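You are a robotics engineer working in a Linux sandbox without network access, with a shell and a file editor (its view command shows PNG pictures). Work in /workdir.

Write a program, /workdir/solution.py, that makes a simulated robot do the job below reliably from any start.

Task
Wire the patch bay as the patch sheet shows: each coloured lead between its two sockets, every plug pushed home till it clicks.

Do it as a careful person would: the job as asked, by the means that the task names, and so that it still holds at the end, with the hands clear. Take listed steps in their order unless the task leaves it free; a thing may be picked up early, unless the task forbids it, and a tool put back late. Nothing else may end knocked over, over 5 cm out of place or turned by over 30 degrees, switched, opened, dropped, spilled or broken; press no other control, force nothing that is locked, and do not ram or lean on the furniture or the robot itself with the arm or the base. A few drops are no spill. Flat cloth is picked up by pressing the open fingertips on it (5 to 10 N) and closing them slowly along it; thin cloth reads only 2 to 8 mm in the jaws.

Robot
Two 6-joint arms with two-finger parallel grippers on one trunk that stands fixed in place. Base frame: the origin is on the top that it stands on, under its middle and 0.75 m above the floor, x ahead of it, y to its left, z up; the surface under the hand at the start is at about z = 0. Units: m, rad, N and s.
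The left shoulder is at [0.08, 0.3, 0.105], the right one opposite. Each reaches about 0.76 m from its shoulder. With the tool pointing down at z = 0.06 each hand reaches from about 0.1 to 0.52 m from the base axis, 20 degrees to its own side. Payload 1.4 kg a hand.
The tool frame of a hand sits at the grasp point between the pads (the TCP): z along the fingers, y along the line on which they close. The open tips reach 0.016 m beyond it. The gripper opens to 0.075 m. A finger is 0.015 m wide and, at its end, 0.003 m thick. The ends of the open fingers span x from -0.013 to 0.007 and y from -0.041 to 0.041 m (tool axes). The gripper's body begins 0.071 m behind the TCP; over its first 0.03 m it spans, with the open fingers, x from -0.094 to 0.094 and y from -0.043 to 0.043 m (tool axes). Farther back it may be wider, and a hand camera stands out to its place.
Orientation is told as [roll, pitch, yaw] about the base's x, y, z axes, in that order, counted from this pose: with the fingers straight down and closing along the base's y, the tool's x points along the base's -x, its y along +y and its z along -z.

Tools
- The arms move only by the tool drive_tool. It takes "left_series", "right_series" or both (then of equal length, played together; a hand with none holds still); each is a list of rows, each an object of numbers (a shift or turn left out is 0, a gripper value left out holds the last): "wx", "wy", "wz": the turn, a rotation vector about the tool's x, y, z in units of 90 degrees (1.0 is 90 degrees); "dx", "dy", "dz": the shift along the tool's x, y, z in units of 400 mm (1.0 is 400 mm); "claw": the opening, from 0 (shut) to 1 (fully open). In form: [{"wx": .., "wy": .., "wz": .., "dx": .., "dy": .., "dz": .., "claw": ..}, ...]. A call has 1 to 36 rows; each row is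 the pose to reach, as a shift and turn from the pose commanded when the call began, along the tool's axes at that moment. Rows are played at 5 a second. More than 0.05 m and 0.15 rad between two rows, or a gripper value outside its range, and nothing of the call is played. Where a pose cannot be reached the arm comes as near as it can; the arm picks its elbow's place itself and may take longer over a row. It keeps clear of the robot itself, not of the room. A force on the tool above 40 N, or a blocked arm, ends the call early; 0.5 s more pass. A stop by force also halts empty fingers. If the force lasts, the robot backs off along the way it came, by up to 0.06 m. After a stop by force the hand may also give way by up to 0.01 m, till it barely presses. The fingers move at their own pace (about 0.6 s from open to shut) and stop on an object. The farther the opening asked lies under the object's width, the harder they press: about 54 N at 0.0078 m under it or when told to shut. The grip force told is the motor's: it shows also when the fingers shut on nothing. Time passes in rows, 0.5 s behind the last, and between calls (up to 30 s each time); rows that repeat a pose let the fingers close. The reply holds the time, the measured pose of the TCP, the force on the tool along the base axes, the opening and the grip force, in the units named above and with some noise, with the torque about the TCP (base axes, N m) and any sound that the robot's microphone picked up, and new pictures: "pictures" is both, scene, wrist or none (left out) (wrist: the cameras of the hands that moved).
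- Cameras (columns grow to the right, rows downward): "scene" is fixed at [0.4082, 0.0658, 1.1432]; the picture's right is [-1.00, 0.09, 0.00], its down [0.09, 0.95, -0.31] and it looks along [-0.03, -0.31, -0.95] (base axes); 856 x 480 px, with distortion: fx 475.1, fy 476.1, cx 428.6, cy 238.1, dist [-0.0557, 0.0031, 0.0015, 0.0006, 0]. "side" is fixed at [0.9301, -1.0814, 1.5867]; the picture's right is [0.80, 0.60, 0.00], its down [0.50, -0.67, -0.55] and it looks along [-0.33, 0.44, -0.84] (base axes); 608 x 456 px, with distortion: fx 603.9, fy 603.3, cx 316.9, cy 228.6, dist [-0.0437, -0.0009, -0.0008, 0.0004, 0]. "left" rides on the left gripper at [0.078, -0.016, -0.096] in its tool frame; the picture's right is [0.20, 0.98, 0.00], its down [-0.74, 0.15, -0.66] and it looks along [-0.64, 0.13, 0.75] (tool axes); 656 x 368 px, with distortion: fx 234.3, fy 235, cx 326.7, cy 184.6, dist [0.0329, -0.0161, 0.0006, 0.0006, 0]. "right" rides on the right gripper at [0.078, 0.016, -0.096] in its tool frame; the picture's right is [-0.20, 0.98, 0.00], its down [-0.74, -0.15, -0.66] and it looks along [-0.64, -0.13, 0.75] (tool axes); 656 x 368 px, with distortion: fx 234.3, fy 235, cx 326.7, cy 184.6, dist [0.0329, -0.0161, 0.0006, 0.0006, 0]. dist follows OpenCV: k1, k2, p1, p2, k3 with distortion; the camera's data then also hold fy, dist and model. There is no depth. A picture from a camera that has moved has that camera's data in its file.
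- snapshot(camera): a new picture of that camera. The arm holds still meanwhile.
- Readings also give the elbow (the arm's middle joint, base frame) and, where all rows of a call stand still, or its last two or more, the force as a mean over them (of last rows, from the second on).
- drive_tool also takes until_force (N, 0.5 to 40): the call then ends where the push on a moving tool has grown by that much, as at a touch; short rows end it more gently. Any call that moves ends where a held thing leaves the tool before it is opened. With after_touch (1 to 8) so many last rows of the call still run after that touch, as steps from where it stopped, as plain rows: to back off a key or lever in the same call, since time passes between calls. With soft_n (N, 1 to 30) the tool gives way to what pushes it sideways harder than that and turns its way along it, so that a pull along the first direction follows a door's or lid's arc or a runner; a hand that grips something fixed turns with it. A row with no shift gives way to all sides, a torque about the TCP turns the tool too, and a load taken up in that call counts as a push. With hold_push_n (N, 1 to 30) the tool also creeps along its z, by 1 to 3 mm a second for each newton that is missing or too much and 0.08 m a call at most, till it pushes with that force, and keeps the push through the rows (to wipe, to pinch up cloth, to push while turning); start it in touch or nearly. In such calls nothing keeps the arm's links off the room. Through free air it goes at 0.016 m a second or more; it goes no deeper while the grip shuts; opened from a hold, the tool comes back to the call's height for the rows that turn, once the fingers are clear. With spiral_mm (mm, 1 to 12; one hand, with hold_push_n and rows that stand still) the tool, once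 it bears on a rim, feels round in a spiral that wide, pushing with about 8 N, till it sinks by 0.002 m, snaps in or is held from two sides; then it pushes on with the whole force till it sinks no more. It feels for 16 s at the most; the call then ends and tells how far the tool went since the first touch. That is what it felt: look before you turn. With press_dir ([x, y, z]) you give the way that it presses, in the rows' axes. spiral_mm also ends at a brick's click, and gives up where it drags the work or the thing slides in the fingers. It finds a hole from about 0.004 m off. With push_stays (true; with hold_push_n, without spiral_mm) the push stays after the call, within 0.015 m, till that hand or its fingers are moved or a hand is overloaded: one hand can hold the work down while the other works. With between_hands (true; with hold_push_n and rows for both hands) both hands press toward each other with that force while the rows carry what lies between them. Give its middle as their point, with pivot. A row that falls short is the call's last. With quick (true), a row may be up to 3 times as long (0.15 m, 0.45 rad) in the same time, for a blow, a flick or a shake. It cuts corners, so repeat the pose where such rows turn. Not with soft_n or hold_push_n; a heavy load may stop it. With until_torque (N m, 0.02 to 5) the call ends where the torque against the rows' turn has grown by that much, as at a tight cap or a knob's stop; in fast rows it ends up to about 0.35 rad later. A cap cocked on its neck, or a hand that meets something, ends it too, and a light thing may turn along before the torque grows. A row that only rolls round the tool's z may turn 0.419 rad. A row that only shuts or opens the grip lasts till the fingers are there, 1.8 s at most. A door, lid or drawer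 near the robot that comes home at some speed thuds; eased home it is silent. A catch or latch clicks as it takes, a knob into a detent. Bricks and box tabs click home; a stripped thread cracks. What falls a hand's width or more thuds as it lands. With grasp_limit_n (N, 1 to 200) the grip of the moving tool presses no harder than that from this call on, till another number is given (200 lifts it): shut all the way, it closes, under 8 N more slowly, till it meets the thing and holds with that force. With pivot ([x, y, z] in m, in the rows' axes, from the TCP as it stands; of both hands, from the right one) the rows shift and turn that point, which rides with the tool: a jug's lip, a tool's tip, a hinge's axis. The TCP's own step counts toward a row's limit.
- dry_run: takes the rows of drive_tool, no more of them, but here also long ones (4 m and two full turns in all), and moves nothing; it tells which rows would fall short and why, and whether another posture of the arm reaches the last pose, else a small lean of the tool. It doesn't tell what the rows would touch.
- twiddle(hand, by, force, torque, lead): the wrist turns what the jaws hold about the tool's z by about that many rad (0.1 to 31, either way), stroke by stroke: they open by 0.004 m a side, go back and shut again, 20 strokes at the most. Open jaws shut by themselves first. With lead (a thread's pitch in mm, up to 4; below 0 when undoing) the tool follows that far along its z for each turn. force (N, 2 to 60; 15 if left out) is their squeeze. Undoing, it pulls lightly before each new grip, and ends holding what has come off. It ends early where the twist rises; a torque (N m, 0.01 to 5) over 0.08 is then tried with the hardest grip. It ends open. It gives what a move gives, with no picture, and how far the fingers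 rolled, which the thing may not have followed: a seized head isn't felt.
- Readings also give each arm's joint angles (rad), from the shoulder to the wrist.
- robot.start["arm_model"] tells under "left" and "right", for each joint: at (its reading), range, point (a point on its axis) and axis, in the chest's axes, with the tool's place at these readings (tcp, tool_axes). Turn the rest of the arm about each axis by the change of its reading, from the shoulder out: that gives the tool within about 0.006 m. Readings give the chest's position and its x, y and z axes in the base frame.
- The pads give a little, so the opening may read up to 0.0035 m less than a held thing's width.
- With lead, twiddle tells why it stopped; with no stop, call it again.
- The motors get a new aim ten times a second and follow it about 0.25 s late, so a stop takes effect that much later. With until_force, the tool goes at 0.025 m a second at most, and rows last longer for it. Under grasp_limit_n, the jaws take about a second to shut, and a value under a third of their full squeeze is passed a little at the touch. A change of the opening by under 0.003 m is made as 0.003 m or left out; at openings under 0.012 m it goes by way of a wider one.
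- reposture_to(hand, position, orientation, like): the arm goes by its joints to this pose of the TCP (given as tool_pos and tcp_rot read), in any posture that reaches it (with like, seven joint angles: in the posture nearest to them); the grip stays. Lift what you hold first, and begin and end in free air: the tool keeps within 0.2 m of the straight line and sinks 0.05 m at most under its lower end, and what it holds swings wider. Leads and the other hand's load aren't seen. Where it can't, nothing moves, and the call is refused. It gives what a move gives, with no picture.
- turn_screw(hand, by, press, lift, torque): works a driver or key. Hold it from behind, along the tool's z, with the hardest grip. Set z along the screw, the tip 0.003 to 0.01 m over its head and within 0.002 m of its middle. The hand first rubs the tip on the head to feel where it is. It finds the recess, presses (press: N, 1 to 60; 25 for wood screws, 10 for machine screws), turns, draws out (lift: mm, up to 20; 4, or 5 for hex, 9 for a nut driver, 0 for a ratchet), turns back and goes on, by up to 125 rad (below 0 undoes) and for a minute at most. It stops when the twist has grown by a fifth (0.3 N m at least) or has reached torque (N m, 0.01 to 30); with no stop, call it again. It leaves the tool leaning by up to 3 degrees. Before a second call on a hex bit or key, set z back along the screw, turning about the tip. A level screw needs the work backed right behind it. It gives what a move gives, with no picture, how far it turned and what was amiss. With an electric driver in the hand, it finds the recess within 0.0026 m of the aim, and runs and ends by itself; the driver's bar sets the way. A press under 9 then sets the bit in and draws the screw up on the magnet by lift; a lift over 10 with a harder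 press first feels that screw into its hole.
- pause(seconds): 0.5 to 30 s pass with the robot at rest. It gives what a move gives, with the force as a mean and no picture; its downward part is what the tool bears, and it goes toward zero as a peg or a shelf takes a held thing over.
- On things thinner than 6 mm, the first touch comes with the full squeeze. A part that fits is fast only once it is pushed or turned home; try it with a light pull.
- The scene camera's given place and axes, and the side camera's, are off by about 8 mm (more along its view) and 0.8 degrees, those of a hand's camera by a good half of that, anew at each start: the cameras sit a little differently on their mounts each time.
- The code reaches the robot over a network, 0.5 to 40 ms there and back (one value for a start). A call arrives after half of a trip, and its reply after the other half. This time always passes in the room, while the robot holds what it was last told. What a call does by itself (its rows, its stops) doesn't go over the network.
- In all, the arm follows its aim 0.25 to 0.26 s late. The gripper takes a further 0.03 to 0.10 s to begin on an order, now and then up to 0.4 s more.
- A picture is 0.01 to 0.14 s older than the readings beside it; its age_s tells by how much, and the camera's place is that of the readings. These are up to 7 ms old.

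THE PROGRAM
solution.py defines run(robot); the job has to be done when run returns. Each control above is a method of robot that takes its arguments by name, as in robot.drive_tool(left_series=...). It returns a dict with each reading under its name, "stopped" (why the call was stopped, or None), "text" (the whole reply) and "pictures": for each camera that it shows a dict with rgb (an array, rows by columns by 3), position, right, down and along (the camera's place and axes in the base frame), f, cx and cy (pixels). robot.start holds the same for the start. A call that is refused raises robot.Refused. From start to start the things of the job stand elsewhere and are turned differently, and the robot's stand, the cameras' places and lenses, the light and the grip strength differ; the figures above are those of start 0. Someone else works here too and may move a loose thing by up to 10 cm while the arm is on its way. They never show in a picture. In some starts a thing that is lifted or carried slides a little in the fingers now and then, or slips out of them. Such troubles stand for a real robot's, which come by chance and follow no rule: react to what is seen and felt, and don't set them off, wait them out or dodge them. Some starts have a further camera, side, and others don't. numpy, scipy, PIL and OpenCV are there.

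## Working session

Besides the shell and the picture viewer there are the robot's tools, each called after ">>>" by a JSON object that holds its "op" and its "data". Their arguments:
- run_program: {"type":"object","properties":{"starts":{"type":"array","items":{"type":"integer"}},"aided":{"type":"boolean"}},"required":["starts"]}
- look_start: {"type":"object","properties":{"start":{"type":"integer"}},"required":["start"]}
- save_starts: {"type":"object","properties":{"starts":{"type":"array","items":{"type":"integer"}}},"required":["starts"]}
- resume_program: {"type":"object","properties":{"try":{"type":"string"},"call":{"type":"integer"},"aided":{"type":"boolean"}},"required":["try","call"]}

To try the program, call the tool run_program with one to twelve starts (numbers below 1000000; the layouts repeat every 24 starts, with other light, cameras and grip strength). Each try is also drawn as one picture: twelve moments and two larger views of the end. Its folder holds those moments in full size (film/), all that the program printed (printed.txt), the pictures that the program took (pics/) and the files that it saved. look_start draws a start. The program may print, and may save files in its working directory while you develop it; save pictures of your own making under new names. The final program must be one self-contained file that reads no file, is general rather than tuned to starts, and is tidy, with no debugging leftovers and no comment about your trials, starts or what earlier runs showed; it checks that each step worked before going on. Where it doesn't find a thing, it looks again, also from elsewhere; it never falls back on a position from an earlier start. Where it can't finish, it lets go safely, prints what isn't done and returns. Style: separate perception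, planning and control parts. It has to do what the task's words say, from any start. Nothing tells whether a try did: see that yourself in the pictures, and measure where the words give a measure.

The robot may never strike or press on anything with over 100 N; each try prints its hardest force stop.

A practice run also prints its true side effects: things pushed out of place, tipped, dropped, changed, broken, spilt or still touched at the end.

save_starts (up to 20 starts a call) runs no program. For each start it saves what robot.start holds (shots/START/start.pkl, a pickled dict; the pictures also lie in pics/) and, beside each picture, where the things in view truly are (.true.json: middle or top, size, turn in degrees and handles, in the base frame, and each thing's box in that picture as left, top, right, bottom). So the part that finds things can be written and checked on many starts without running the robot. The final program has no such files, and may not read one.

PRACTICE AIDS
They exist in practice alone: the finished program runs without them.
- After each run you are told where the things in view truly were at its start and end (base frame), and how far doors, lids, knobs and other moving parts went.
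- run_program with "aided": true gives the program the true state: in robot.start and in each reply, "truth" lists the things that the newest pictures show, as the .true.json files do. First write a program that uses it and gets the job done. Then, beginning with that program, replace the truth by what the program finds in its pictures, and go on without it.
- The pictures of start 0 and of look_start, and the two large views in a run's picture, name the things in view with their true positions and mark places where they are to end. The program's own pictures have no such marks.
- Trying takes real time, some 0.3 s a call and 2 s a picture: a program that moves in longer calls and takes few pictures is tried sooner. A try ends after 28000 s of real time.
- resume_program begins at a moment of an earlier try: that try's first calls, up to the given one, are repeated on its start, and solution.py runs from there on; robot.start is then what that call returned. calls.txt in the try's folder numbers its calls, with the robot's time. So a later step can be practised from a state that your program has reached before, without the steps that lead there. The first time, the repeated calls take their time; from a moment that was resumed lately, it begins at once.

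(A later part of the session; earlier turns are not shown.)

>>> {"op": "run_program", "data": {"starts": [3001,3003,3005,3006,3007,3009,3010,3011,3012,3019,3022,3023], "aided": true}}

```text
start 3001: the program ran to its end; ended at 747 s after 451 calls; force stops 0; side effects: none; picture: runs/052_start3001/film.png
truly, at the start (base frame, m): purple patch lead middle [0.362, -0.632, 0.004]; purple jack plug middle [0.261, -0.62, 0.007], turned 69.0 degrees; purple jack plug middle [0.278, -0.575, 0.007], turned 70.0 degrees; yellow patch lead middle [0.37, -0.487, 0.004]; yellow jack plug middle [0.271, -0.512, 0.007], turned 91.0 degrees; yellow jack plug middle [0.271, -0.464, 0.007], turned 91.0 degrees; white patch lead middle [0.248, -0.136, 0.005]; white jack plug middle [0.145, -0.153, 0.007], turned 74.0 degrees; white jack plug middle [0.158, -0.107, 0.007], turned 74.0 degrees; blue patch lead middle [0.333, -0.076, 0.004]; blue jack plug middle [0.239, -0.035, 0.007], turned 52.0 degrees; blue jack plug middle [0.269, 0.003, 0.007], turned 52.0 degrees; orange patch lead middle [0.306, 0.097, 0.004]; orange jack plug middle [0.204, 0.092, 0.007], turned 79.0 degrees; orange jack plug middle [0.213, 0.139, 0.007], turned 79.0 degrees; burnt valve middle [0.2, 0.48, 0.044], turned 90.0 degrees
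truly, at the end (base frame, m): purple patch lead middle [0.303, -0.213, 0.15]; purple jack plug middle [0.271, -0.226, 0.054], turned 40.0 degrees; purple jack plug middle [0.309, -0.183, 0.054], turned 46.0 degrees; yellow patch lead middle [0.301, -0.38, 0.15]; yellow jack plug middle [0.271, -0.397, 0.054], turned 37.0 degrees; yellow jack plug middle [0.309, -0.354, 0.054], turned 29.0 degrees; white patch lead middle [0.316, -0.202, 0.139]; white jack plug middle [0.271, -0.183, 0.054], turned 12.0 degrees; white jack plug middle [0.309, -0.225, 0.054], turned 36.0 degrees; blue patch lead middle [0.304, -0.35, 0.145]; blue jack plug middle [0.271, -0.312, 0.054], turned 35.0 degrees; blue jack plug middle [0.309, -0.397, 0.054], turned 27.0 degrees; orange patch lead middle [0.296, -0.265, 0.151]; orange jack plug middle [0.271, -0.269, 0.054], turned 67.0 degrees; orange jack plug middle [0.309, -0.268, 0.054], turned 52.0 degrees; burnt valve middle [0.2, 0.48, 0.044], turned 90.0 degrees
bbl 99 ; bye 210 ; bor 296 ; bwh 435 ; bpu 550 ; ppu 568 ; swh 610 ; sor 650 ; sbl 678 ; sye 716 ; pbl 734 ; left []
cpu 31

start 3003: the program ran to its end; ended at 819 s after 490 calls; force stops 0; side effects: none; picture: runs/052_start3003/film.png
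truly, at the start (base frame, m): purple patch lead middle [0.356, -0.571, 0.004]; purple jack plug middle [0.274, -0.632, 0.007], turned 113.0 degrees; purple jack plug middle [0.255, -0.588, 0.007], turned 113.0 degrees; yellow patch lead middle [0.376, -0.507, 0.004]; yellow jack plug middle [0.277, -0.53, 0.007], turned 90.0 degrees; yellow jack plug middle [0.277, -0.482, 0.007], turned 90.0 degrees; white patch lead middle [0.388, -0.021, 0.004]; white jack plug middle [0.311, -0.088, 0.007], turned 119.0 degrees; white jack plug middle [0.294, -0.056, 0.007], turned 125.0 degrees; blue patch lead middle [0.242, -0.037, 0.004]; blue jack plug middle [0.176, -0.114, 0.007], turned 126.0 degrees; blue jack plug middle [0.149, -0.075, 0.007], turned 125.0 degrees; orange patch lead middle [0.391, 0.172, 0.004]; orange jack plug middle [0.311, 0.109, 0.007], turned 115.0 degrees; orange jack plug middle [0.291, 0.153, 0.007], turned 115.0 degrees; burnt valve middle [0.2, 0.48, 0.044], turned 90.0 degrees
truly, at the end (base frame, m): purple patch lead middle [0.301, -0.209, 0.151]; purple jack plug middle [0.271, -0.226, 0.054], turned 44.0 degrees; purple jack plug middle [0.309, -0.183, 0.054], turned 50.0 degrees; yellow patch lead middle [0.311, -0.384, 0.145]; yellow jack plug middle [0.271, -0.397, 0.054], turned 30.0 degrees; yellow jack plug middle [0.309, -0.354, 0.054], turned 1.0 degrees; white patch lead middle [0.301, -0.201, 0.149]; white jack plug middle [0.271, -0.183, 0.054], turned 24.0 degrees; white jack plug middle [0.309, -0.225, 0.054], turned 56.0 degrees; blue patch lead middle [0.304, -0.376, 0.129]; blue jack plug middle [0.271, -0.312, 0.054], turned 33.0 degrees; blue jack plug middle [0.309, -0.397, 0.054], turned 34.0 degrees; orange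 patch lead middle [0.296, -0.264, 0.151]; orange jack plug middle [0.271, -0.269, 0.054], turned 71.0 degrees; orange jack plug middle [0.309, -0.268, 0.054], turned 52.0 degrees; burnt valve middle [0.2, 0.48, 0.044], turned 90.0 degrees
bbl 101 ; bye 261 ; bor 362 ; bwh 505 ; bpu 608 ; ppu 626 ; swh 678 ; sor 718 ; sbl 742 ; sye 789 ; pbl 808 ; left []
cpu 35

start 3005: the program ran to its end; ended at 1650 s after 663 calls; force stops 1, the hardest at 46 N; side effects: pb white lead is still touched; picture: runs/052_start3005/film.png
truly, at the start (base frame, m): purple patch lead middle [0.329, -0.576, 0.004]; purple jack plug middle [0.242, -0.63, 0.007], turned 108.0 degrees; purple jack plug middle [0.227, -0.585, 0.007], turned 108.0 degrees; yellow patch lead middle [0.282, -0.45, 0.005]; yellow jack plug middle [0.191, -0.489, 0.007], turned 105.0 degrees; yellow jack plug middle [0.179, -0.443, 0.007], turned 105.0 degrees; white patch lead middle [0.268, -0.108, 0.004]; white jack plug middle [0.166, -0.084, 0.007], turned 57.0 degrees; white jack plug middle [0.193, -0.044, 0.007], turned 57.0 degrees; blue patch lead middle [0.346, 0.04, 0.004]; blue jack plug middle [0.245, 0.027, 0.007], turned 84.0 degrees; blue jack plug middle [0.25, 0.075, 0.007], turned 84.0 degrees; orange patch lead middle [0.45, 0.084, 0.003]; orange jack plug middle [0.35, 0.098, 0.007], turned 69.0 degrees; orange jack plug middle [0.367, 0.143, 0.007], turned 69.0 degrees; valve holder middle [0.2, 0.48, 0.012], turned 90.0 degrees
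truly, at the end (base frame, m): purple patch lead middle [0.327, -0.302, 0.042]; purple jack plug middle [0.287, -0.199, 0.052], turned 2.0 degrees; purple jack plug middle [0.372, -0.213, 0.008], turned -12.0 degrees; yellow patch lead middle [0.289, -0.365, 0.157]; yellow jack plug middle [0.271, -0.355, 0.066], turned 46.0 degrees; yellow jack plug middle [0.309, -0.355, 0.054], turned 40.0 degrees; white patch lead middle [0.375, -0.079, 0.269]; white jack plug middle [0.375, -0.105, 0.16], turned 117.0 degrees; white jack plug middle [0.365, -0.044, 0.182], turned 107.0 degrees; blue patch lead middle [0.304, -0.403, 0.156]; blue jack plug middle [0.271, -0.398, 0.066], turned 42.0 degrees; blue jack plug middle [0.309, -0.397, 0.054], turned 57.0 degrees; orange patch lead middle [0.402, 0.081, 0.009]; orange jack plug middle [0.325, 0.047, 0.02], turned 77.0 degrees; orange jack plug middle [0.334, 0.038, 0.007], turned 162.0 degrees; thumb nut middle [0.248, 0.604, 0.134], turned 90.0 degrees
eet the robot's body; short by 0.007 m an ; 404 Setback: the orange lead would not stand on the bay ; bor 1049 ; 411 find_lead row 5 (row 5: the arm can't take that pose from this posture; short by ; 430 Setback: the orange lead was not found on the table ; bor 1088 ; bwh 1205 ; pwh 1226 ; 577 Setback: the purple plug could not be taken out of its socket ; 580 leave heard: pop | stopped in row 6 : the force on the tool passed its limit ; bpu 1492 ; 592 Setback: the purple plug could not be taken out of its socket ; rpu 1518 ; 606 Setback: the purple plug could not be taken out of its socket ; rpu 1545 ; 620 Setback: the purple plug could not be taken out of its socket ; rpu 1573 ; 634 Setback: the purple plug could not be taken out of its socket ; rpu 1600 ; 654 Setback: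 the purple plug could not be taken out of its socket ; rpu 1638 ; left ['yellow', 'orange', 'purple', 'blue', 'white']
cpu 111

start 3006: the program ran to its end; ended at 691 s after 443 calls; force stops 0; side effects: none; picture: runs/052_start3006/film.png
truly, at the start (base frame, m): purple patch lead middle [0.472, -0.614, 0.0]; purple jack plug middle [0.37, -0.615, 0.007], turned 77.0 degrees; purple jack plug middle [0.381, -0.568, 0.007], turned 77.0 degrees; yellow patch lead middle [0.28, -0.46, 0.004]; yellow jack plug middle [0.184, -0.493, 0.007], turned 96.0 degrees; yellow jack plug middle [0.179, -0.446, 0.007], turned 96.0 degrees; white patch lead middle [0.283, -0.069, 0.004]; white jack plug middle [0.188, -0.105, 0.007], turned 98.0 degrees; white jack plug middle [0.181, -0.058, 0.007], turned 98.0 degrees; blue patch lead middle [0.335, 0.035, 0.004]; blue jack plug middle [0.244, -0.01, 0.007], turned 102.0 degrees; blue jack plug middle [0.234, 0.037, 0.007], turned 102.0 degrees; orange patch lead middle [0.439, 0.111, 0.004]; orange jack plug middle [0.34, 0.086, 0.007], turned 90.0 degrees; orange jack plug middle [0.34, 0.134, 0.007], turned 90.0 degrees; patch sheet middle [0.047, -0.565, 0.107], turned 89.0 degrees
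truly, at the end (base frame, m): purple patch lead middle [0.3, -0.209, 0.151]; purple jack plug middle [0.271, -0.226, 0.054], turned 42.0 degrees; purple jack plug middle [0.309, -0.183, 0.054], turned 40.0 degrees; yellow patch lead middle [0.299, -0.383, 0.152]; yellow jack plug middle [0.271, -0.397, 0.055], turned 27.0 degrees; yellow jack plug middle [0.309, -0.355, 0.054], turned 27.0 degrees; white patch lead middle [0.3, -0.201, 0.15]; white jack plug middle [0.271, -0.183, 0.054], turned 20.0 degrees; white jack plug middle [0.309, -0.225, 0.054], turned 49.0 degrees; blue patch lead middle [0.303, -0.351, 0.145]; blue jack plug middle [0.271, -0.312, 0.054], turned 36.0 degrees; blue jack plug middle [0.309, -0.397, 0.054], turned 26.0 degrees; orange patch lead middle [0.296, -0.264, 0.151]; orange jack plug middle [0.271, -0.269, 0.054], turned 63.0 degrees; orange jack plug middle [0.309, -0.268, 0.054], turned 45.0 degrees; burnt valve middle [0.2, 0.48, 0.044], turned 90.0 degrees
bbl 128 ; bye 219 ; bor 314 ; bwh 393 ; bpu 498 ; ppu 516 ; swh 554 ; sor 595 ; sbl 624 ; sye 661 ; pbl 680 ; left []
cpu 27

start 3007: the program ran to its end; ended at 1949 s after 1019 calls; force stops 1, the hardest at 40 N; side effects: none; picture: runs/052_start3007/film.png
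truly, at the start (base frame, m): purple patch lead middle [0.394, -0.646, 0.004]; purple jack plug middle [0.294, -0.627, 0.007], turned 66.0 degrees; purple jack plug middle [0.314, -0.583, 0.007], turned 66.0 degrees; yellow patch lead middle [0.297, -0.539, 0.004]; yellow jack plug middle [0.198, -0.512, 0.007], turned 60.0 degrees; yellow jack plug middle [0.222, -0.471, 0.007], turned 60.0 degrees; white patch lead middle [0.231, -0.197, 0.049]; white jack plug middle [0.171, -0.209, 0.007], turned 83.0 degrees; white jack plug middle [0.177, -0.162, 0.007], turned 83.0 degrees; blue patch lead middle [0.311, 0.051, 0.004]; blue jack plug middle [0.231, -0.013, 0.007], turned 115.0 degrees; blue jack plug middle [0.211, 0.031, 0.007], turned 115.0 degrees; orange patch lead middle [0.381, 0.134, 0.004]; orange jack plug middle [0.28, 0.146, 0.007], turned 70.0 degrees; orange jack plug middle [0.297, 0.191, 0.007], turned 70.0 degrees; thumb nut middle [0.248, 0.604, 0.134], turned 90.0 degrees
truly, at the end (base frame, m): purple patch lead middle [0.3, -0.209, 0.151]; purple jack plug middle [0.271, -0.226, 0.054], turned 47.0 degrees; purple jack plug middle [0.309, -0.183, 0.054], turned 39.0 degrees; yellow patch lead middle [0.3, -0.372, 0.143]; yellow jack plug middle [0.271, -0.398, 0.054], turned 40.0 degrees; yellow jack plug middle [0.309, -0.355, 0.054], turned 35.0 degrees; white patch lead middle [0.279, -0.212, 0.087]; white jack plug middle [0.309, -0.225, 0.054], turned 26.0 degrees; white jack plug middle [0.271, -0.182, 0.054], turned 81.0 degrees; blue patch lead middle [0.294, -0.361, 0.144]; blue jack plug middle [0.271, -0.311, 0.054], turned 40.0 degrees; blue jack plug middle [0.309, -0.397, 0.054], turned 21.0 degrees; orange patch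 lead middle [0.297, -0.268, 0.152]; orange jack plug middle [0.271, -0.269, 0.054], turned 54.0 degrees; orange jack plug middle [0.309, -0.268, 0.054], turned 41.0 degrees; burnt valve middle [0.2, 0.48, 0.044], turned 90.0 degrees
bbl 122 ; bye 219 ; bor 320 ; 295 Setback: the white lead would not stand on the bay ; bwh 645 ; 409 Setback: the white plug slipped from the fingers ; bwh 897 ; 521 Setback: the white lead could not be picked up ; bwh 1107 ; 694 Setback: the white lead would not stand on the bay ; bwh 1441 ; 777 take_upright hardest press of base, trunk or arm so far: 33 N | stopped in row 1 :  ; bwh 1625 ; pwh 1644 ; bpu 1737 ; ppu 1756 ; swh 1805 ; sor 1848 ; sbl 1876 ; sye 1919 ; pbl 1938 ; left []
cpu 117

start 3009: the program ran to its end; ended at 723 s after 459 calls; force stops 0; side effects: none; picture: runs/052_start3009/film.png
truly, at the start (base frame, m): purple patch lead middle [0.414, -0.637, 0.004]; purple jack plug middle [0.312, -0.631, 0.007], turned 73.0 degrees; purple jack plug middle [0.326, -0.585, 0.007], turned 73.0 degrees; yellow patch lead middle [0.399, -0.537, 0.004]; yellow jack plug middle [0.297, -0.536, 0.007], turned 76.0 degrees; yellow jack plug middle [0.309, -0.489, 0.007], turned 76.0 degrees; white patch lead middle [0.243, -0.118, 0.004]; white jack plug middle [0.146, -0.148, 0.007], turned 94.0 degrees; white jack plug middle [0.143, -0.1, 0.007], turned 94.0 degrees; blue patch lead middle [0.245, 0.027, 0.004]; blue jack plug middle [0.145, 0.007, 0.007], turned 88.0 degrees; blue jack plug middle [0.147, 0.055, 0.007], turned 88.0 degrees; orange patch lead middle [0.319, 0.161, 0.004]; orange jack plug middle [0.218, 0.148, 0.007], turned 84.0 degrees; orange jack plug middle [0.223, 0.196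, 0.007], turned 84.0 degrees; patch sheet middle [0.075, -0.59, 0.107], turned 75.0 degrees
truly, at the end (base frame, m): purple patch lead middle [0.301, -0.21, 0.151]; purple jack plug middle [0.271, -0.226, 0.054], turned 47.0 degrees; purple jack plug middle [0.309, -0.183, 0.054], turned 50.0 degrees; yellow patch lead middle [0.3, -0.384, 0.151]; yellow jack plug middle [0.271, -0.398, 0.054], turned 42.0 degrees; yellow jack plug middle [0.309, -0.355, 0.054], turned 35.0 degrees; white patch lead middle [0.3, -0.201, 0.15]; white jack plug middle [0.271, -0.183, 0.054], turned 19.0 degrees; white jack plug middle [0.309, -0.225, 0.054], turned 56.0 degrees; blue patch lead middle [0.299, -0.359, 0.145]; blue jack plug middle [0.271, -0.312, 0.054], turned 44.0 degrees; blue jack plug middle [0.309, -0.397, 0.054], turned 32.0 degrees; orange patch lead middle [0.297, -0.263, 0.152]; orange jack plug middle [0.271, -0.269, 0.055], turned 72.0 degrees; orange jack plug middle [0.309, -0.268, 0.054], turned 55.0 degrees; burnt valve middle [0.2, 0.48, 0.044], turned 90.0 degrees
bbl 95 ; bye 188 ; bor 313 ; bwh 432 ; bpu 526 ; ppu 546 ; swh 586 ; sor 630 ; sbl 655 ; sye 695 ; pbl 713 ; left []
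cpu 27

start 3010: the program ran to its end; ended at 27 s after 14 calls; force stops 0; side effects: pb sheet is still touched; picture: runs/052_start3010/film.png
truly, at the start (base frame, m): purple patch lead middle [0.383, -0.62, 0.004]; purple jack plug middle [0.281, -0.622, 0.007], turned 77.0 degrees; purple jack plug middle [0.291, -0.575, 0.007], turned 78.0 degrees; yellow patch lead middle [0.384, -0.521, 0.004]; yellow jack plug middle [0.283, -0.522, 0.007], turned 77.0 degrees; yellow jack plug middle [0.293, -0.476, 0.007], turned 77.0 degrees; white patch lead middle [0.287, -0.116, 0.004]; white jack plug middle [0.186, -0.129, 0.007], turned 85.0 degrees; white jack plug middle [0.191, -0.082, 0.007], turned 84.0 degrees; blue patch lead middle [0.328, 0.054, 0.004]; blue jack plug middle [0.232, 0.022, 0.007], turned 95.0 degrees; blue jack plug middle [0.228, 0.07, 0.007], turned 95.0 degrees; orange patch lead middle [0.383, 0.215, 0.004]; orange jack plug middle [0.311, 0.144, 0.007], turned 121.0 degrees; orange jack plug middle [0.286, 0.185, 0.007], turned 121.0 degrees; burnt valve middle [0.2, 0.48, 0.044], turned 90.0 degrees
truly, at the end (base frame, m): purple patch lead middle [0.383, -0.62, 0.004]; purple jack plug middle [0.281, -0.622, 0.007], turned 77.0 degrees; purple jack plug middle [0.291, -0.575, 0.007], turned 78.0 degrees; yellow patch lead middle [0.384, -0.521, 0.004]; yellow jack plug middle [0.283, -0.522, 0.007], turned 77.0 degrees; yellow jack plug middle [0.293, -0.476, 0.007], turned 77.0 degrees; white patch lead middle [0.287, -0.116, 0.004]; white jack plug middle [0.186, -0.129, 0.007], turned 85.0 degrees; white jack plug middle [0.191, -0.082, 0.007], turned 84.0 degrees; blue patch lead middle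 [0.328, 0.054, 0.004]; blue jack plug middle [0.232, 0.022, 0.007], turned 95.0 degrees; blue jack plug middle [0.228, 0.07, 0.007], turned 95.0 degrees; orange patch lead middle [0.383, 0.215, 0.004]; orange jack plug middle [0.311, 0.144, 0.007], turned 121.0 degrees; orange jack plug middle [0.286, 0.185, 0.007], turned 121.0 degrees; burnt valve middle [0.2, 0.48, 0.044], turned 90.0 degrees
TROUBLE 14 the patch sheet could not be read
cpu 3

start 3011: the program ran to its end; ended at 787 s after 481 calls; force stops 0; side effects: none; picture: runs/052_start3011/film.png
truly, at the start (base frame, m): purple patch lead middle [0.384, -0.579, 0.004]; purple jack plug middle [0.291, -0.619, 0.007], turned 100.0 degrees; purple jack plug middle [0.282, -0.572, 0.007], turned 100.0 degrees; yellow patch lead middle [0.371, -0.48, 0.004]; yellow jack plug middle [0.276, -0.518, 0.007], turned 98.0 degrees; yellow jack plug middle [0.269, -0.47, 0.007], turned 98.0 degrees; white patch lead middle [0.384, -0.075, 0.004]; white jack plug middle [0.282, -0.079, 0.007], turned 79.0 degrees; white jack plug middle [0.291, -0.032, 0.007], turned 79.0 degrees; blue patch lead middle [0.24, -0.056, 0.009]; blue jack plug middle [0.144, -0.031, 0.007], turned 64.0 degrees; blue jack plug middle [0.165, 0.012, 0.007], turned 64.0 degrees; orange patch lead middle [0.413, 0.056, 0.004]; orange jack plug middle [0.315, 0.028, 0.007], turned 93.0 degrees; orange jack plug middle [0.313, 0.076, 0.007], turned 93.0 degrees; burnt valve middle [0.2, 0.48, 0.044], turned 90.0 degrees
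truly, at the end (base frame, m): purple patch lead middle [0.298, -0.209, 0.151]; purple jack plug middle [0.271, -0.226, 0.054], turned 47.0 degrees; purple jack plug middle [0.309, -0.183, 0.054], turned 53.0 degrees; yellow patch lead middle [0.303, -0.386, 0.149]; yellow jack plug middle [0.271, -0.398, 0.054], turned 36.0 degrees; yellow jack plug middle [0.309, -0.354, 0.054], turned 32.0 degrees; white patch lead middle [0.3, -0.206, 0.151]; white jack plug middle [0.271, -0.183, 0.054], turned 16.0 degrees; white jack plug middle [0.309, -0.225, 0.054], turned 33.0 degrees; blue patch lead middle [0.29, -0.382, 0.129]; blue jack plug middle [0.271, -0.312, 0.054], turned 58.0 degrees; blue jack plug middle [0.309, -0.397, 0.054], turned 30.0 degrees; orange patch lead middle [0.298, -0.27, 0.151]; orange jack plug middle [0.271, -0.269, 0.054], turned 65.0 degrees; orange jack plug middle [0.309, -0.268, 0.054], turned 23.0 degrees; burnt valve middle [0.2, 0.48, 0.044], turned 90.0 degrees
bbl 126 ; bye 218 ; bor 320 ; bwh 471 ; bpu 567 ; ppu 586 ; swh 627 ; sor 665 ; sbl 708 ; sye 756 ; pbl 776 ; left []
cpu 39

start 3012: the program ran to its end; ended at 670 s after 430 calls; force stops 0; side effects: none; picture: runs/052_start3012/film.png
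truly, at the start (base frame, m): purple patch lead middle [0.389, -0.561, 0.004]; purple jack plug middle [0.31, -0.624, 0.007], turned 115.0 degrees; purple jack plug middle [0.289, -0.581, 0.007], turned 115.0 degrees; yellow patch lead middle [0.324, -0.503, 0.004]; yellow jack plug middle [0.222, -0.513, 0.007], turned 82.0 degrees; yellow jack plug middle [0.229, -0.465, 0.007], turned 82.0 degrees; white patch lead middle [0.278, -0.114, 0.005]; white jack plug middle [0.179, -0.09, 0.007], turned 64.0 degrees; white jack plug middle [0.2, -0.047, 0.007], turned 63.0 degrees; blue patch lead middle [0.387, 0.049, 0.004]; blue jack plug middle [0.291, 0.015, 0.007], turned 95.0 degrees; blue jack plug middle [0.286, 0.062, 0.007], turned 96.0 degrees; orange patch lead middle [0.322, 0.191, 0.004]; orange jack plug middle [0.248, 0.12, 0.007], turned 121.0 degrees; orange jack plug middle [0.224, 0.161, 0.007], turned 121.0 degrees; burnt valve middle [0.2, 0.48, 0.044], turned 90.0 degrees
truly, at the end (base frame, m): purple patch lead middle [0.3, -0.209, 0.151]; purple jack plug middle [0.271, -0.226, 0.054], turned 40.0 degrees; purple jack plug middle [0.309, -0.183, 0.054], turned 46.0 degrees; yellow patch lead middle [0.299, -0.384, 0.151]; yellow jack plug middle [0.271, -0.398, 0.054], turned 41.0 degrees; yellow jack plug middle [0.309, -0.355, 0.054], turned 36.0 degrees; white patch lead middle [0.301, -0.202, 0.15]; white jack plug middle [0.271, -0.183, 0.054], turned 22.0 degrees; white jack plug middle [0.309, -0.225, 0.054], turned 47.0 degrees; blue patch lead middle [0.301, -0.355, 0.145]; blue jack plug middle [0.271, -0.312, 0.054], turned 47.0 degrees; blue jack plug middle [0.309, -0.397, 0.054], turned 30.0 degrees; orange patch lead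 middle [0.296, -0.265, 0.152]; orange jack plug middle [0.271, -0.269, 0.054], turned 63.0 degrees; orange jack plug middle [0.309, -0.268, 0.054], turned 50.0 degrees; burnt valve middle [0.2, 0.48, 0.044], turned 90.0 degrees
bbl 107 ; bye 195 ; bor 277 ; bwh 380 ; bpu 482 ; ppu 501 ; swh 539 ; sor 578 ; sbl 604 ; sye 642 ; pbl 660 ; left []
cpu 25

start 3019: the program ran to its end; ended at 778 s after 488 calls; force stops 0; side effects: none; picture: runs/052_start3019/film.png
truly, at the start (base frame, m): purple patch lead middle [0.33, -0.591, 0.004]; purple jack plug middle [0.233, -0.615, 0.007], turned 93.0 degrees; purple jack plug middle [0.23, -0.567, 0.007], turned 93.0 degrees; yellow patch lead middle [0.413, -0.507, 0.004]; yellow jack plug middle [0.323, -0.554, 0.007], turned 104.0 degrees; yellow jack plug middle [0.311, -0.507, 0.007], turned 104.0 degrees; white patch lead middle [0.266, -0.058, 0.006]; white jack plug middle [0.198, -0.138, 0.007], turned 128.0 degrees; white jack plug middle [0.174, -0.099, 0.007], turned 128.0 degrees; blue patch lead middle [0.241, -0.01, 0.006]; blue jack plug middle [0.142, -0.014, 0.007], turned 79.0 degrees; blue jack plug middle [0.143, 0.021, 0.007], turned 84.0 degrees; orange patch lead middle [0.434, 0.179, 0.004]; orange jack plug middle [0.335, 0.153, 0.007], turned 91.0 degrees; orange jack plug middle [0.334, 0.201, 0.007], turned 91.0 degrees; burnt valve middle [0.2, 0.48, 0.044], turned 90.0 degrees
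truly, at the end (base frame, m): purple patch lead middle [0.293, -0.21, 0.152]; purple jack plug middle [0.271, -0.226, 0.054], turned 42.0 degrees; purple jack plug middle [0.309, -0.183, 0.054], turned 46.0 degrees; yellow patch lead middle [0.303, -0.387, 0.149]; yellow jack plug middle [0.271, -0.397, 0.054], turned 37.0 degrees; yellow jack plug middle [0.309, -0.355, 0.054], turned 32.0 degrees; white patch lead middle [0.301, -0.203, 0.15]; white jack plug middle [0.271, -0.183, 0.054], turned 23.0 degrees; white jack plug middle [0.309, -0.225, 0.054], turned 41.0 degrees; blue patch lead middle [0.293, -0.381, 0.133]; blue jack plug middle [0.271, -0.312, 0.054], turned 35.0 degrees; blue jack plug middle [0.309, -0.397, 0.054], turned -15.0 degrees; orange patch lead middle [0.296, -0.306, 0.122]; orange jack plug middle [0.271, -0.268, 0.054], turned 65.0 degrees; orange jack plug middle [0.309, -0.268, 0.054], turned 42.0 degrees; burnt valve middle [0.2, 0.48, 0.044], turned 90.0 degrees
bbl 108 ; bye 198 ; bor 303 ; por 320 ; bwh 492 ; bpu 583 ; ppu 602 ; swh 640 ; sor 678 ; sbl 706 ; sye 748 ; pbl 767 ; left []
cpu 32

start 3022: the program ran to its end; ended at 705 s after 450 calls; force stops 0; side effects: none; picture: runs/052_start3022/film.png
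truly, at the start (base frame, m): purple patch lead middle [0.398, -0.573, 0.004]; purple jack plug middle [0.312, -0.628, 0.007], turned 109.0 degrees; purple jack plug middle [0.296, -0.583, 0.007], turned 109.0 degrees; yellow patch lead middle [0.451, -0.466, 0.003]; yellow jack plug middle [0.369, -0.526, 0.007], turned 113.0 degrees; yellow jack plug middle [0.351, -0.482, 0.007], turned 113.0 degrees; white patch lead middle [0.266, -0.122, 0.004]; white jack plug middle [0.176, -0.172, 0.007], turned 101.0 degrees; white jack plug middle [0.166, -0.125, 0.007], turned 101.0 degrees; blue patch lead middle [0.258, 0.056, 0.004]; blue jack plug middle [0.181, 0.003, 0.007], turned 123.0 degrees; blue jack plug middle [0.155, 0.044, 0.007], turned 123.0 degrees; orange patch lead middle [0.387, 0.116, 0.004]; orange jack plug middle [0.289, 0.088, 0.007], turned 93.0 degrees; orange jack plug middle [0.287, 0.136, 0.007], turned 93.0 degrees; thumb nut middle [0.248, 0.604, 0.134], turned 90.0 degrees
truly, at the end (base frame, m): purple patch lead middle [0.299, -0.209, 0.151]; purple jack plug middle [0.271, -0.226, 0.054], turned 47.0 degrees; purple jack plug middle [0.309, -0.183, 0.054], turned 46.0 degrees; yellow patch lead middle [0.3, -0.388, 0.15]; yellow jack plug middle [0.271, -0.398, 0.054], turned -6.0 degrees; yellow jack plug middle [0.309, -0.355, 0.054], turned 31.0 degrees; white patch lead middle [0.301, -0.202, 0.15]; white jack plug middle [0.271, -0.183, 0.054], turned 22.0 degrees; white jack plug middle [0.309, -0.225, 0.054], turned 53.0 degrees; blue patch lead middle [0.272, -0.388, 0.108]; blue jack plug middle [0.271, -0.312, 0.054], turned 61.0 degrees; blue jack plug middle [0.309, -0.397, 0.054], turned 34.0 degrees; orange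 patch lead middle [0.298, -0.27, 0.152]; orange jack plug middle [0.271, -0.269, 0.054], turned 61.0 degrees; orange jack plug middle [0.309, -0.268, 0.054], turned 12.0 degrees; burnt valve middle [0.2, 0.48, 0.044], turned 90.0 degrees
bbl 130 ; bye 224 ; bor 308 ; bwh 382 ; pwh 401 ; bpu 508 ; ppu 526 ; swh 565 ; sor 600 ; sbl 628 ; sye 676 ; pbl 694 ; left []
cpu 31

start 3023: the program ran to its end; ended at 708 s after 441 calls; force stops 0; side effects: none; picture: runs/052_start3023/film.png
truly, at the start (base frame, m): purple patch lead middle [0.399, -0.621, 0.008]; purple jack plug middle [0.311, -0.651, 0.009], turned -61.0 degrees; purple jack plug middle [0.301, -0.621, 0.007], turned -100.0 degrees; yellow patch lead middle [0.357, -0.523, 0.004]; yellow jack plug middle [0.256, -0.532, 0.007], turned 83.0 degrees; yellow jack plug middle [0.262, -0.486, 0.007], turned 82.0 degrees; white patch lead middle [0.261, -0.093, 0.004]; white jack plug middle [0.165, -0.128, 0.007], turned 97.0 degrees; white jack plug middle [0.159, -0.081, 0.007], turned 97.0 degrees; blue patch lead middle [0.278, -0.011, 0.004]; blue jack plug middle [0.176, -0.022, 0.007], turned 82.0 degrees; blue jack plug middle [0.183, 0.025, 0.007], turned 82.0 degrees; orange patch lead middle [0.426, 0.225, 0.004]; orange jack plug middle [0.352, 0.155, 0.007], turned 120.0 degrees; orange jack plug middle [0.328, 0.197, 0.007], turned 120.0 degrees; thumb nut middle [0.248, 0.604, 0.134], turned 90.0 degrees
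truly, at the end (base frame, m): purple patch lead middle [0.296, -0.208, 0.151]; purple jack plug middle [0.309, -0.183, 0.054], turned -141.0 degrees; purple jack plug middle [0.271, -0.226, 0.054], turned -142.0 degrees; yellow patch lead middle [0.299, -0.384, 0.151]; yellow jack plug middle [0.271, -0.398, 0.054], turned 32.0 degrees; yellow jack plug middle [0.309, -0.355, 0.054], turned 22.0 degrees; white patch lead middle [0.301, -0.206, 0.15]; white jack plug middle [0.271, -0.183, 0.054], turned 21.0 degrees; white jack plug middle [0.309, -0.225, 0.054], turned 52.0 degrees; blue patch lead middle [0.301, -0.353, 0.147]; blue jack plug middle [0.271, -0.312, 0.054], turned 47.0 degrees; blue jack plug middle [0.309, -0.397, 0.054], turned 25.0 degrees; orange patch lead middle [0.299, -0.271, 0.151]; orange jack plug middle [0.271, -0.269, 0.054], turned 61.0 degrees; orange jack plug middle [0.309, -0.268, 0.054], turned 19.0 degrees; burnt valve middle [0.2, 0.48, 0.044], turned 90.0 degrees
bbl 117 ; bye 215 ; bor 310 ; bwh 411 ; bpu 512 ; ppu 531 ; swh 578 ; sor 614 ; sbl 640 ; sye 679 ; pbl 696 ; left []
cpu 28
```

```bash
cd /workdir && cat runs/052_start3010/trace.txt | cut -c1-220; cat src/75_scout.py; cat src/35_sheet.py
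```

```text
1 survey t=1 p=[354 405 185] 0/10/0 e=[1 -1 -3] w=75.1 
2 survey t=2 p=[403 -296 128] 0/5/-0 e=[1 0 -1] w=75.1 
3 snapshot {'camera': 'scene'}
   < find_bay [295.8 -291.0 45.0]
4 survey.calibrate t=4 p=[322 -290 129] 0/5/0 e=[1 1 0] w=75.1 
5 survey.calibrate t=6 p=[313 -356 99] 40/5/0 e=[-1 0 0] w=75.1 
6 survey.calibrate t=8 p=[292 -336 80] 0/20/15 e=[2 0 0] w=75.1 
7 survey.calibrate t=10 p=[290 -244 79] 0/20/-15 e=[1 -0 -2] w=75.1 
8 survey.calibrate t=12 p=[313 -224 98] -40/5/0 e=[-2 -0 -1] w=75.1 
   < calibrate [290.2 -290.1 45.0]
9 survey.read_sheet t=16 p=[306 15 152] 45/20/-0 e=[0 -0 1] w=75.1 
10 snapshot {'camera': 'scene'}
11 survey.read_sheet t=22 p=[306 -469 172] -112/30/0 e=[-1 1 0] w=0.0 
12 survey.read_sheet t=23 p=[333 -373 169] -92/20/-0 e=[2 -2 -1] w=0.0 
13 survey.read_sheet t=25 p=[323 -574 190] -117/26/3 e=[-1 1 1] w=0.0 
14 survey.read_sheet t=27 p=[339 -719 200] -133/24/18 e=[-1 3 0] w=0.0 
## TROUBLE 14 the patch sheet could not be read
# =============================================================================
# Control: getting about and looking round
# =============================================================================

TRAVEL_HEIGHT = 0.26


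def overhead(room, pose):
    """The place, heading and tilt of a pose high over the given one. The heading does not wrap within the wrist's range."""
    heading, _ = stance_of(pose)
    place = pose.to_world(PAD) * [1, 1, 0] + TRAVEL_HEIGHT * UP
    bearing = heading_of(place - room.shoulder)
    tries = grid_of(np.arange(0.0, 0.2, 0.02), np.arange(-40.0, 61.0, 5.0))
    costs = 500 * tries[:, 0] + abs(tries[:, 1] - 20 * np.cos(np.radians(heading - bearing)))
    best = room.best_of(tool_at(PAD, place + tries[:, :1] * ahead(bearing), heading, tries[:, 1]), costs / 20, 0.02, 0.05)
    return np.append(best.to_world(PAD), [bearing + wrapped(heading - bearing), stance_of(best)[1]])


def travel(hand, room, goal, **options):
    """Go to the goal with an empty hand: straight if that is clear, else high above everything."""
    start = hand.aim
    line = Pose.stack([start] + interpolate(start, [goal], 0.02, 0.1))
    gaps = room.clearance(line, 0.04, ARCH_TOP - BAY_HEIGHT)
    way = []
    if gaps.min() < np.clip(min(gaps[0], gaps[-1]) - 0.002, 0.0, 0.015) or start.gap_to(goal)[1] > 1.2:
        stations = np.linspace(overhead(room, start), overhead(room, goal), 5)
        stations[1:-1, 0] = np.maximum(stations[1:-1, 0], room.bay.p[0] - 0.02)
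        way = list(tool_at(PAD, stations[:, :3], stations[:, 3], stations[:, 4]))
    return hand.move(*way, goal, **options)


class Scout:
    """Finds the bay, the sheet and the leads, and calibrates the arm on the way."""

    # Places of the tool (from the bay's middle, on the table), headings, tilts and rolls.
    BAY_LOOKS = ((0.02, 0.0, 0.14, 0, 5, 0), (0.02, -0.07, 0.11, 40, 5, 0), (-0.01, -0.05, 0.09, 0, 20, 15),
                 (-0.01, 0.05, 0.09, 0, 20, -15), (0.02, 0.07, 0.11, -40, 5, 0), (0.03, 0.0, 0.11, 60, 10, 0),
                 (0.03, 0.0, 0.11, -60, 10, 0), (0.0, 0.0, 0.11, 0, 10, 0))
    # Places of the tool from the foot of the sheet, headings and tilts.
    SHEET_LOOKS = ((0.16, 0.1, 0.18, -100, 30), (0.16, 0.2, 0.18, -80, 20), (0.2, 0.0, 0.2, -105, 25), (0.2, -0.1, 0.2, -115, 20))
    # Places on the table, from the bay's middle, where a lead is looked for when the scene camera doesn't show it.
    TABLE_LOOKS = ((-0.08, 0.2), (-0.08, 0.36), (0.05, 0.42), (0.05, 0.22), (0.04, -0.22), (0.07, -0.36), (-0.06, -0.22), (-0.1, 0.0))

    def __init__(self, robot, hand):
        self.robot, self.hand = robot, hand
        self.scene_fix = Pose(np.zeros(3))
        self.overviews = []

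    def scene(self):
        view = View(self.robot.snapshot(camera="scene")["pictures"]["scene"])
        view.pose = self.scene_fix @ view.pose
        return view

    def find_bay(self):
        """The bay's pose in the scene camera's picture. A poor match counts once it recurs with the hand elsewhere."""
        hand, shoulder = self.hand, self.hand.arm.points[0]
        guess, places = Pose([0.3, shoulder[1], BAY_HEIGHT]), []
        for aside in (None, 0.3, -0.25):
            if aside is not None:
                hand.move(Pose([0.33, shoulder[1] + aside, 0.2], attitude(0, 15)))
            self.overviews.append(self.scene())
            bay, score = find_plate(self.overviews[-1], guess, 0.25, range(-30, 31, 3))
            if score > 0.5 or any(norm(bay.p - place) < 0.01 for place in places):
                return bay
            places.append(bay.p)
        raise Trouble("the patch bay was not found")

    def calibrate(self, seen):
        """Look at the sockets from several sides. Gives the bay's true pose."""
        hand, calibration = self.hand, Calibration(self.hand.arm, seen)
        for x, y, z, heading, tilt, roll in self.BAY_LOOKS:
            if len(calibration.sightings) == 5:
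                break
            view = hand.look(Pose(calibration.bay.p * [1, 1, 0] + [x, y, z], attitude(heading, tilt, roll)), claw=1)
            sighting = survey_sockets(view, calibration.bay)
            if sighting:
                calibration.add(view, *sighting)
                calibration.fit()
        if len(calibration.sightings) < 3:
            raise Trouble("the sockets could not be made out")
        self.scene_fix = calibration.bay @ seen.inverse()
        for view in self.overviews:
            view.pose = self.scene_fix @ view.pose
        return calibration.bay

    def read_sheet(self, bay):
        """The pose of the sheet's stand, and the two sockets of each colour."""
        hand, place = self.hand, bay.p * [1, 1, 0]
        hand.move(Pose(place + [0.01, 0.3, 0.16], attitude(45, 20)))
        fits, stand = np.zeros((len(SOCKETS), len(HUES) + 1)), None
        for look in (None,) + self.SHEET_LOOKS:
            guess = stand or Pose(place + [-0.13, -0.25, 0.0])
            if look:
                pose = guess @ Pose(look[:3], attitude(*look[3:]))
                view = hand.look(*[Pose(place + [0.03, 0.0, 0.2], attitude(-30, 20))] * (look == self.SHEET_LOOKS[0]), pose, claw=0)
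                blank_out_hand(view, 0.004)
            else:
                view = self.scene()
                self.overviews.append(view)
            seen = survey_card(view, guess, (0.02, 0.025), 0) if stand else survey_card(view, guess, (0.22, 0.45), 40)
            if seen:
                stand, fits = stand or seen, fits + dot_colours(view, seen)
                if wiring_of(fits):
                    return stand, wiring_of(fits)
        raise Trouble("the patch sheet could not be read")

    def find_lead(self, room, planner, colour, hints=()):
        """The plugs of a lead that lies on the table, from close by, and a map of the other leads."""
        clutter, places = self.spot_lead(room, colour)
        targets = [*hints, *places] + [room.bay.p * [1, 1, 0] + [x, y, 0] for x, y in self.TABLE_LOOKS]
        found, looked = [], []
        while targets and not (len(found) > 1 and found[0].score > 0.82 and found[1].score > 0.8):
            target = targets.pop(0)
            if any(norm(target - place) < 0.035 for place in looked):
                continue
            looked.append(target)
            plugs = self.look_for_plugs(room, planner, colour, target, clutter)
            found = plugs if len(plugs) == 2 and plugs[1].score > 0.85 else distinct(found + plugs, 0.022)
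            targets = [plug.at(GRIP_PLACE) for plug in plugs] + targets
            if found and found[0].score > 0.82:
                place, aside = found[0].at(GRIP_PLACE), np.cross(found[0].axis, UP)
                targets = [plug.at(GRIP_PLACE) for plug in found[1::-1]] + [place + 0.1 * aside, place - 0.1 * aside]
        if not found or found[0].score < 0.82:
            raise Trouble(f"the {colour} lead was not found on the table")
        return [plug for plug in found[:2] if plug.score > 0.75 * found[0].score], clutter

    def spot_lead(self, room, colour):
        """A map of the other leads, and where the scene camera shows or has shown plugs of this one."""
        views = [self.scene()] + self.overviews[::-1]
        clutter, hints = Clutter(colour, room.bay.p + [0.0, 0.06, 0.0]), []
        for view in views:
            room.blank_out(view)
            plugs = [plug for plug in lying_plugs(view, colour, room.bay.p[:2] + [0, 0.06], (0.19, 0.55))[:2] if plug.score > 0.72]
            places = [plug.at(GRIP_PLACE) for plug in plugs]
            if view is views[0]:
                clutter.update(view, plugs, 3.0)
            if len(plugs) == 2 and norm(places[0] - places[1]) < 0.12 and plugs[1].score > 0.8:
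                return clutter, [np.mean(places, axis=0)] + hints
            hints += places
        return clutter, hints

    def look_for_plugs(self, room, planner, colour, target, clutter):
        pose = planner.viewpoint(target, heading_of(target - room.shoulder) / 3)
        if pose is None:
            return []
        travel(self.hand, room, pose, claw=1)
        view = self.hand.look(rest=0)
        room.blank_out(view)
        plugs = lying_plugs(view, colour, target[:2], (0.14, 0.18))
        plugs = [plug for plug in plugs[:2] if plug.score > max(0.7, 0.75 * plugs[0].score)]
        blank_out_hand(view, self.hand.width)
        clutter.update(view, plugs, 0.3)
        return plugs


# =============================================================================
# Perception: the patch sheet
# =============================================================================

# The card's face has x up the card and y to the reader's right; its stand has x toward the reader.
CARD_LEAN, CARD_LENGTH, CARD_HALF_WIDTH, STAND_DEPTH = np.radians(30), 0.245, 0.17, 0.153
CARD_FACE = Pose(np.zeros(3), turn([0, -np.pi / 2 - CARD_LEAN, 0]))
CARD_DOTS = np.array([[0.174 - 0.045 * row, (column - 2.5) * 0.051, 0.0] for row in range(2) for column in range(6)])


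def card_look(points):
    """Rough brightness of the card at points of its face, whatever wiring it shows."""
    up, aside = points[..., 0] * 1000, abs(points[..., 1]) * 1000
    panel = np.interp(up, [93, 96, 112, 115, 189, 191, 208, 212], [1, -0.4, -0.4, 0.35, 0.35, 0.8, 0.7, 1])
    return np.where(up < 0, -0.4, np.where(aside < 158, panel, 1.0)).astype(np.float32)


def find_card(view, guess, reach, turns_deg, cell):
    """The pose of the card's stand, searched for within reach (x, y) of a guess, and how well it matches."""
    middle = np.array([0.112, 0.0, 0.0])
    look = card_look(plane_grid(0.124, 0.166, cell) + middle)
    look = local_contrast(look, np.ones_like(look), 0.7, 0.02 / cell)
    grid = plane_grid(0.124 + 2 * cell, 0.166 + reach[1], cell) + middle
    best = (-1.0, guess)
    for angle, ahead in grid_of(np.radians(turns_deg), np.arange(-reach[0], reach[0] + 1e-6, 2 * cell)):
        face = guess @ Pose(np.zeros(3), turn([0, 0, angle])) @ Pose([ahead, 0, 0]) @ CARD_FACE
        pixels = view.project(face.to_world(grid))
        valid = np.floor(sample_image(view.open, pixels) + 1e-3)
        seen = local_contrast(sample_image(view.grey, pixels), valid, 0.7, 0.02 / cell)
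        score, cells = peak_of(cv2.matchTemplate(seen, look, cv2.TM_CCORR) / np.sum(look * look))
        if score > best[0]:
            best = (score, face @ Pose(np.append(cells * cell, 0)) @ CARD_FACE.inverse())
    return best[1], best[0]


def dot_colours(view, stand):
    """For each dot of the diagram, how well it fits each colour or is blank; nothing where it is hidden."""
    face = stand @ CARD_FACE
    angles = np.radians(np.arange(0, 360, 30))
    circle = np.column_stack([np.cos(angles), np.sin(angles), 0 * angles])
    shifts = plane_grid(0.006, 0.008, 0.002).reshape(-1, 1, 1, 3)
    inner, outer = (face.to_world(shifts + CARD_DOTS[:, None] + radius * circle) for radius in (0.005, 0.0135))
    logs = np.median(view.sample(view.logs, inner), axis=2) - np.median(view.sample(view.logs, outer), axis=2)
    best = np.argmax(norm(view.sample(view.logs, inner) - np.median(view.sample(view.logs, outer), axis=2, keepdims=True))
                     .min(axis=2).clip(0, 0.6).sum(axis=1))
    logs, shown = logs[best], view.sample(view.open, inner[best]).min(axis=1) > 0.9
    light, plain = logs.mean(axis=1), colour_match(logs, "grey")
    fits = [colour_match(logs, colour) if HUES[colour] else plain * ramp(light, 0.05, 0.25) for colour in HUES]
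    return np.column_stack(fits + [plain * ramp(light, -0.15, -0.4)]) * shown[:, None]


def wiring_of(fits):
    """The two sockets of each colour, if every dot is clear and the dots pair up."""
    ranked = np.sort(fits, axis=1)
    pairs = {colour: np.flatnonzero(fits.argmax(axis=1) == i).tolist() for i, colour in enumerate(HUES)}
    pairs = {colour: tuple(pair) for colour, pair in pairs.items() if pair}
    clear = (ranked[:, -1] > 2 * ranked[:, -2] + 0.25).all() and all(len(pair) == 2 for pair in pairs.values())
    return pairs if clear and pairs else None


def survey_card(view, guess, reach, swing):
    """The pose of the card's stand, searched for within reach and swing of a guess, or None."""
    rough = [find_card(view, guess, reach, [angle], 0.008) for angle in range(-swing, swing + 1, 8)]
    fits = []
    for stand, score in sorted(rough, key=lambda fit: -fit[1])[:4]:
        for near, step, cell in ((0.024, 3.0, 0.004), (0.008, 1.0, 0.002)):
            stand, score = find_card(view, Pose(stand.p * [1, 1, 0], stand.R), (near, near), step * np.arange(-3, 4), cell)
        fits.append((score, Pose(stand.p * [1, 1, 0], stand.R)))
    score, stand = max(fits, key=lambda fit: fit[0])
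    return stand if score > 0.42 else None
```

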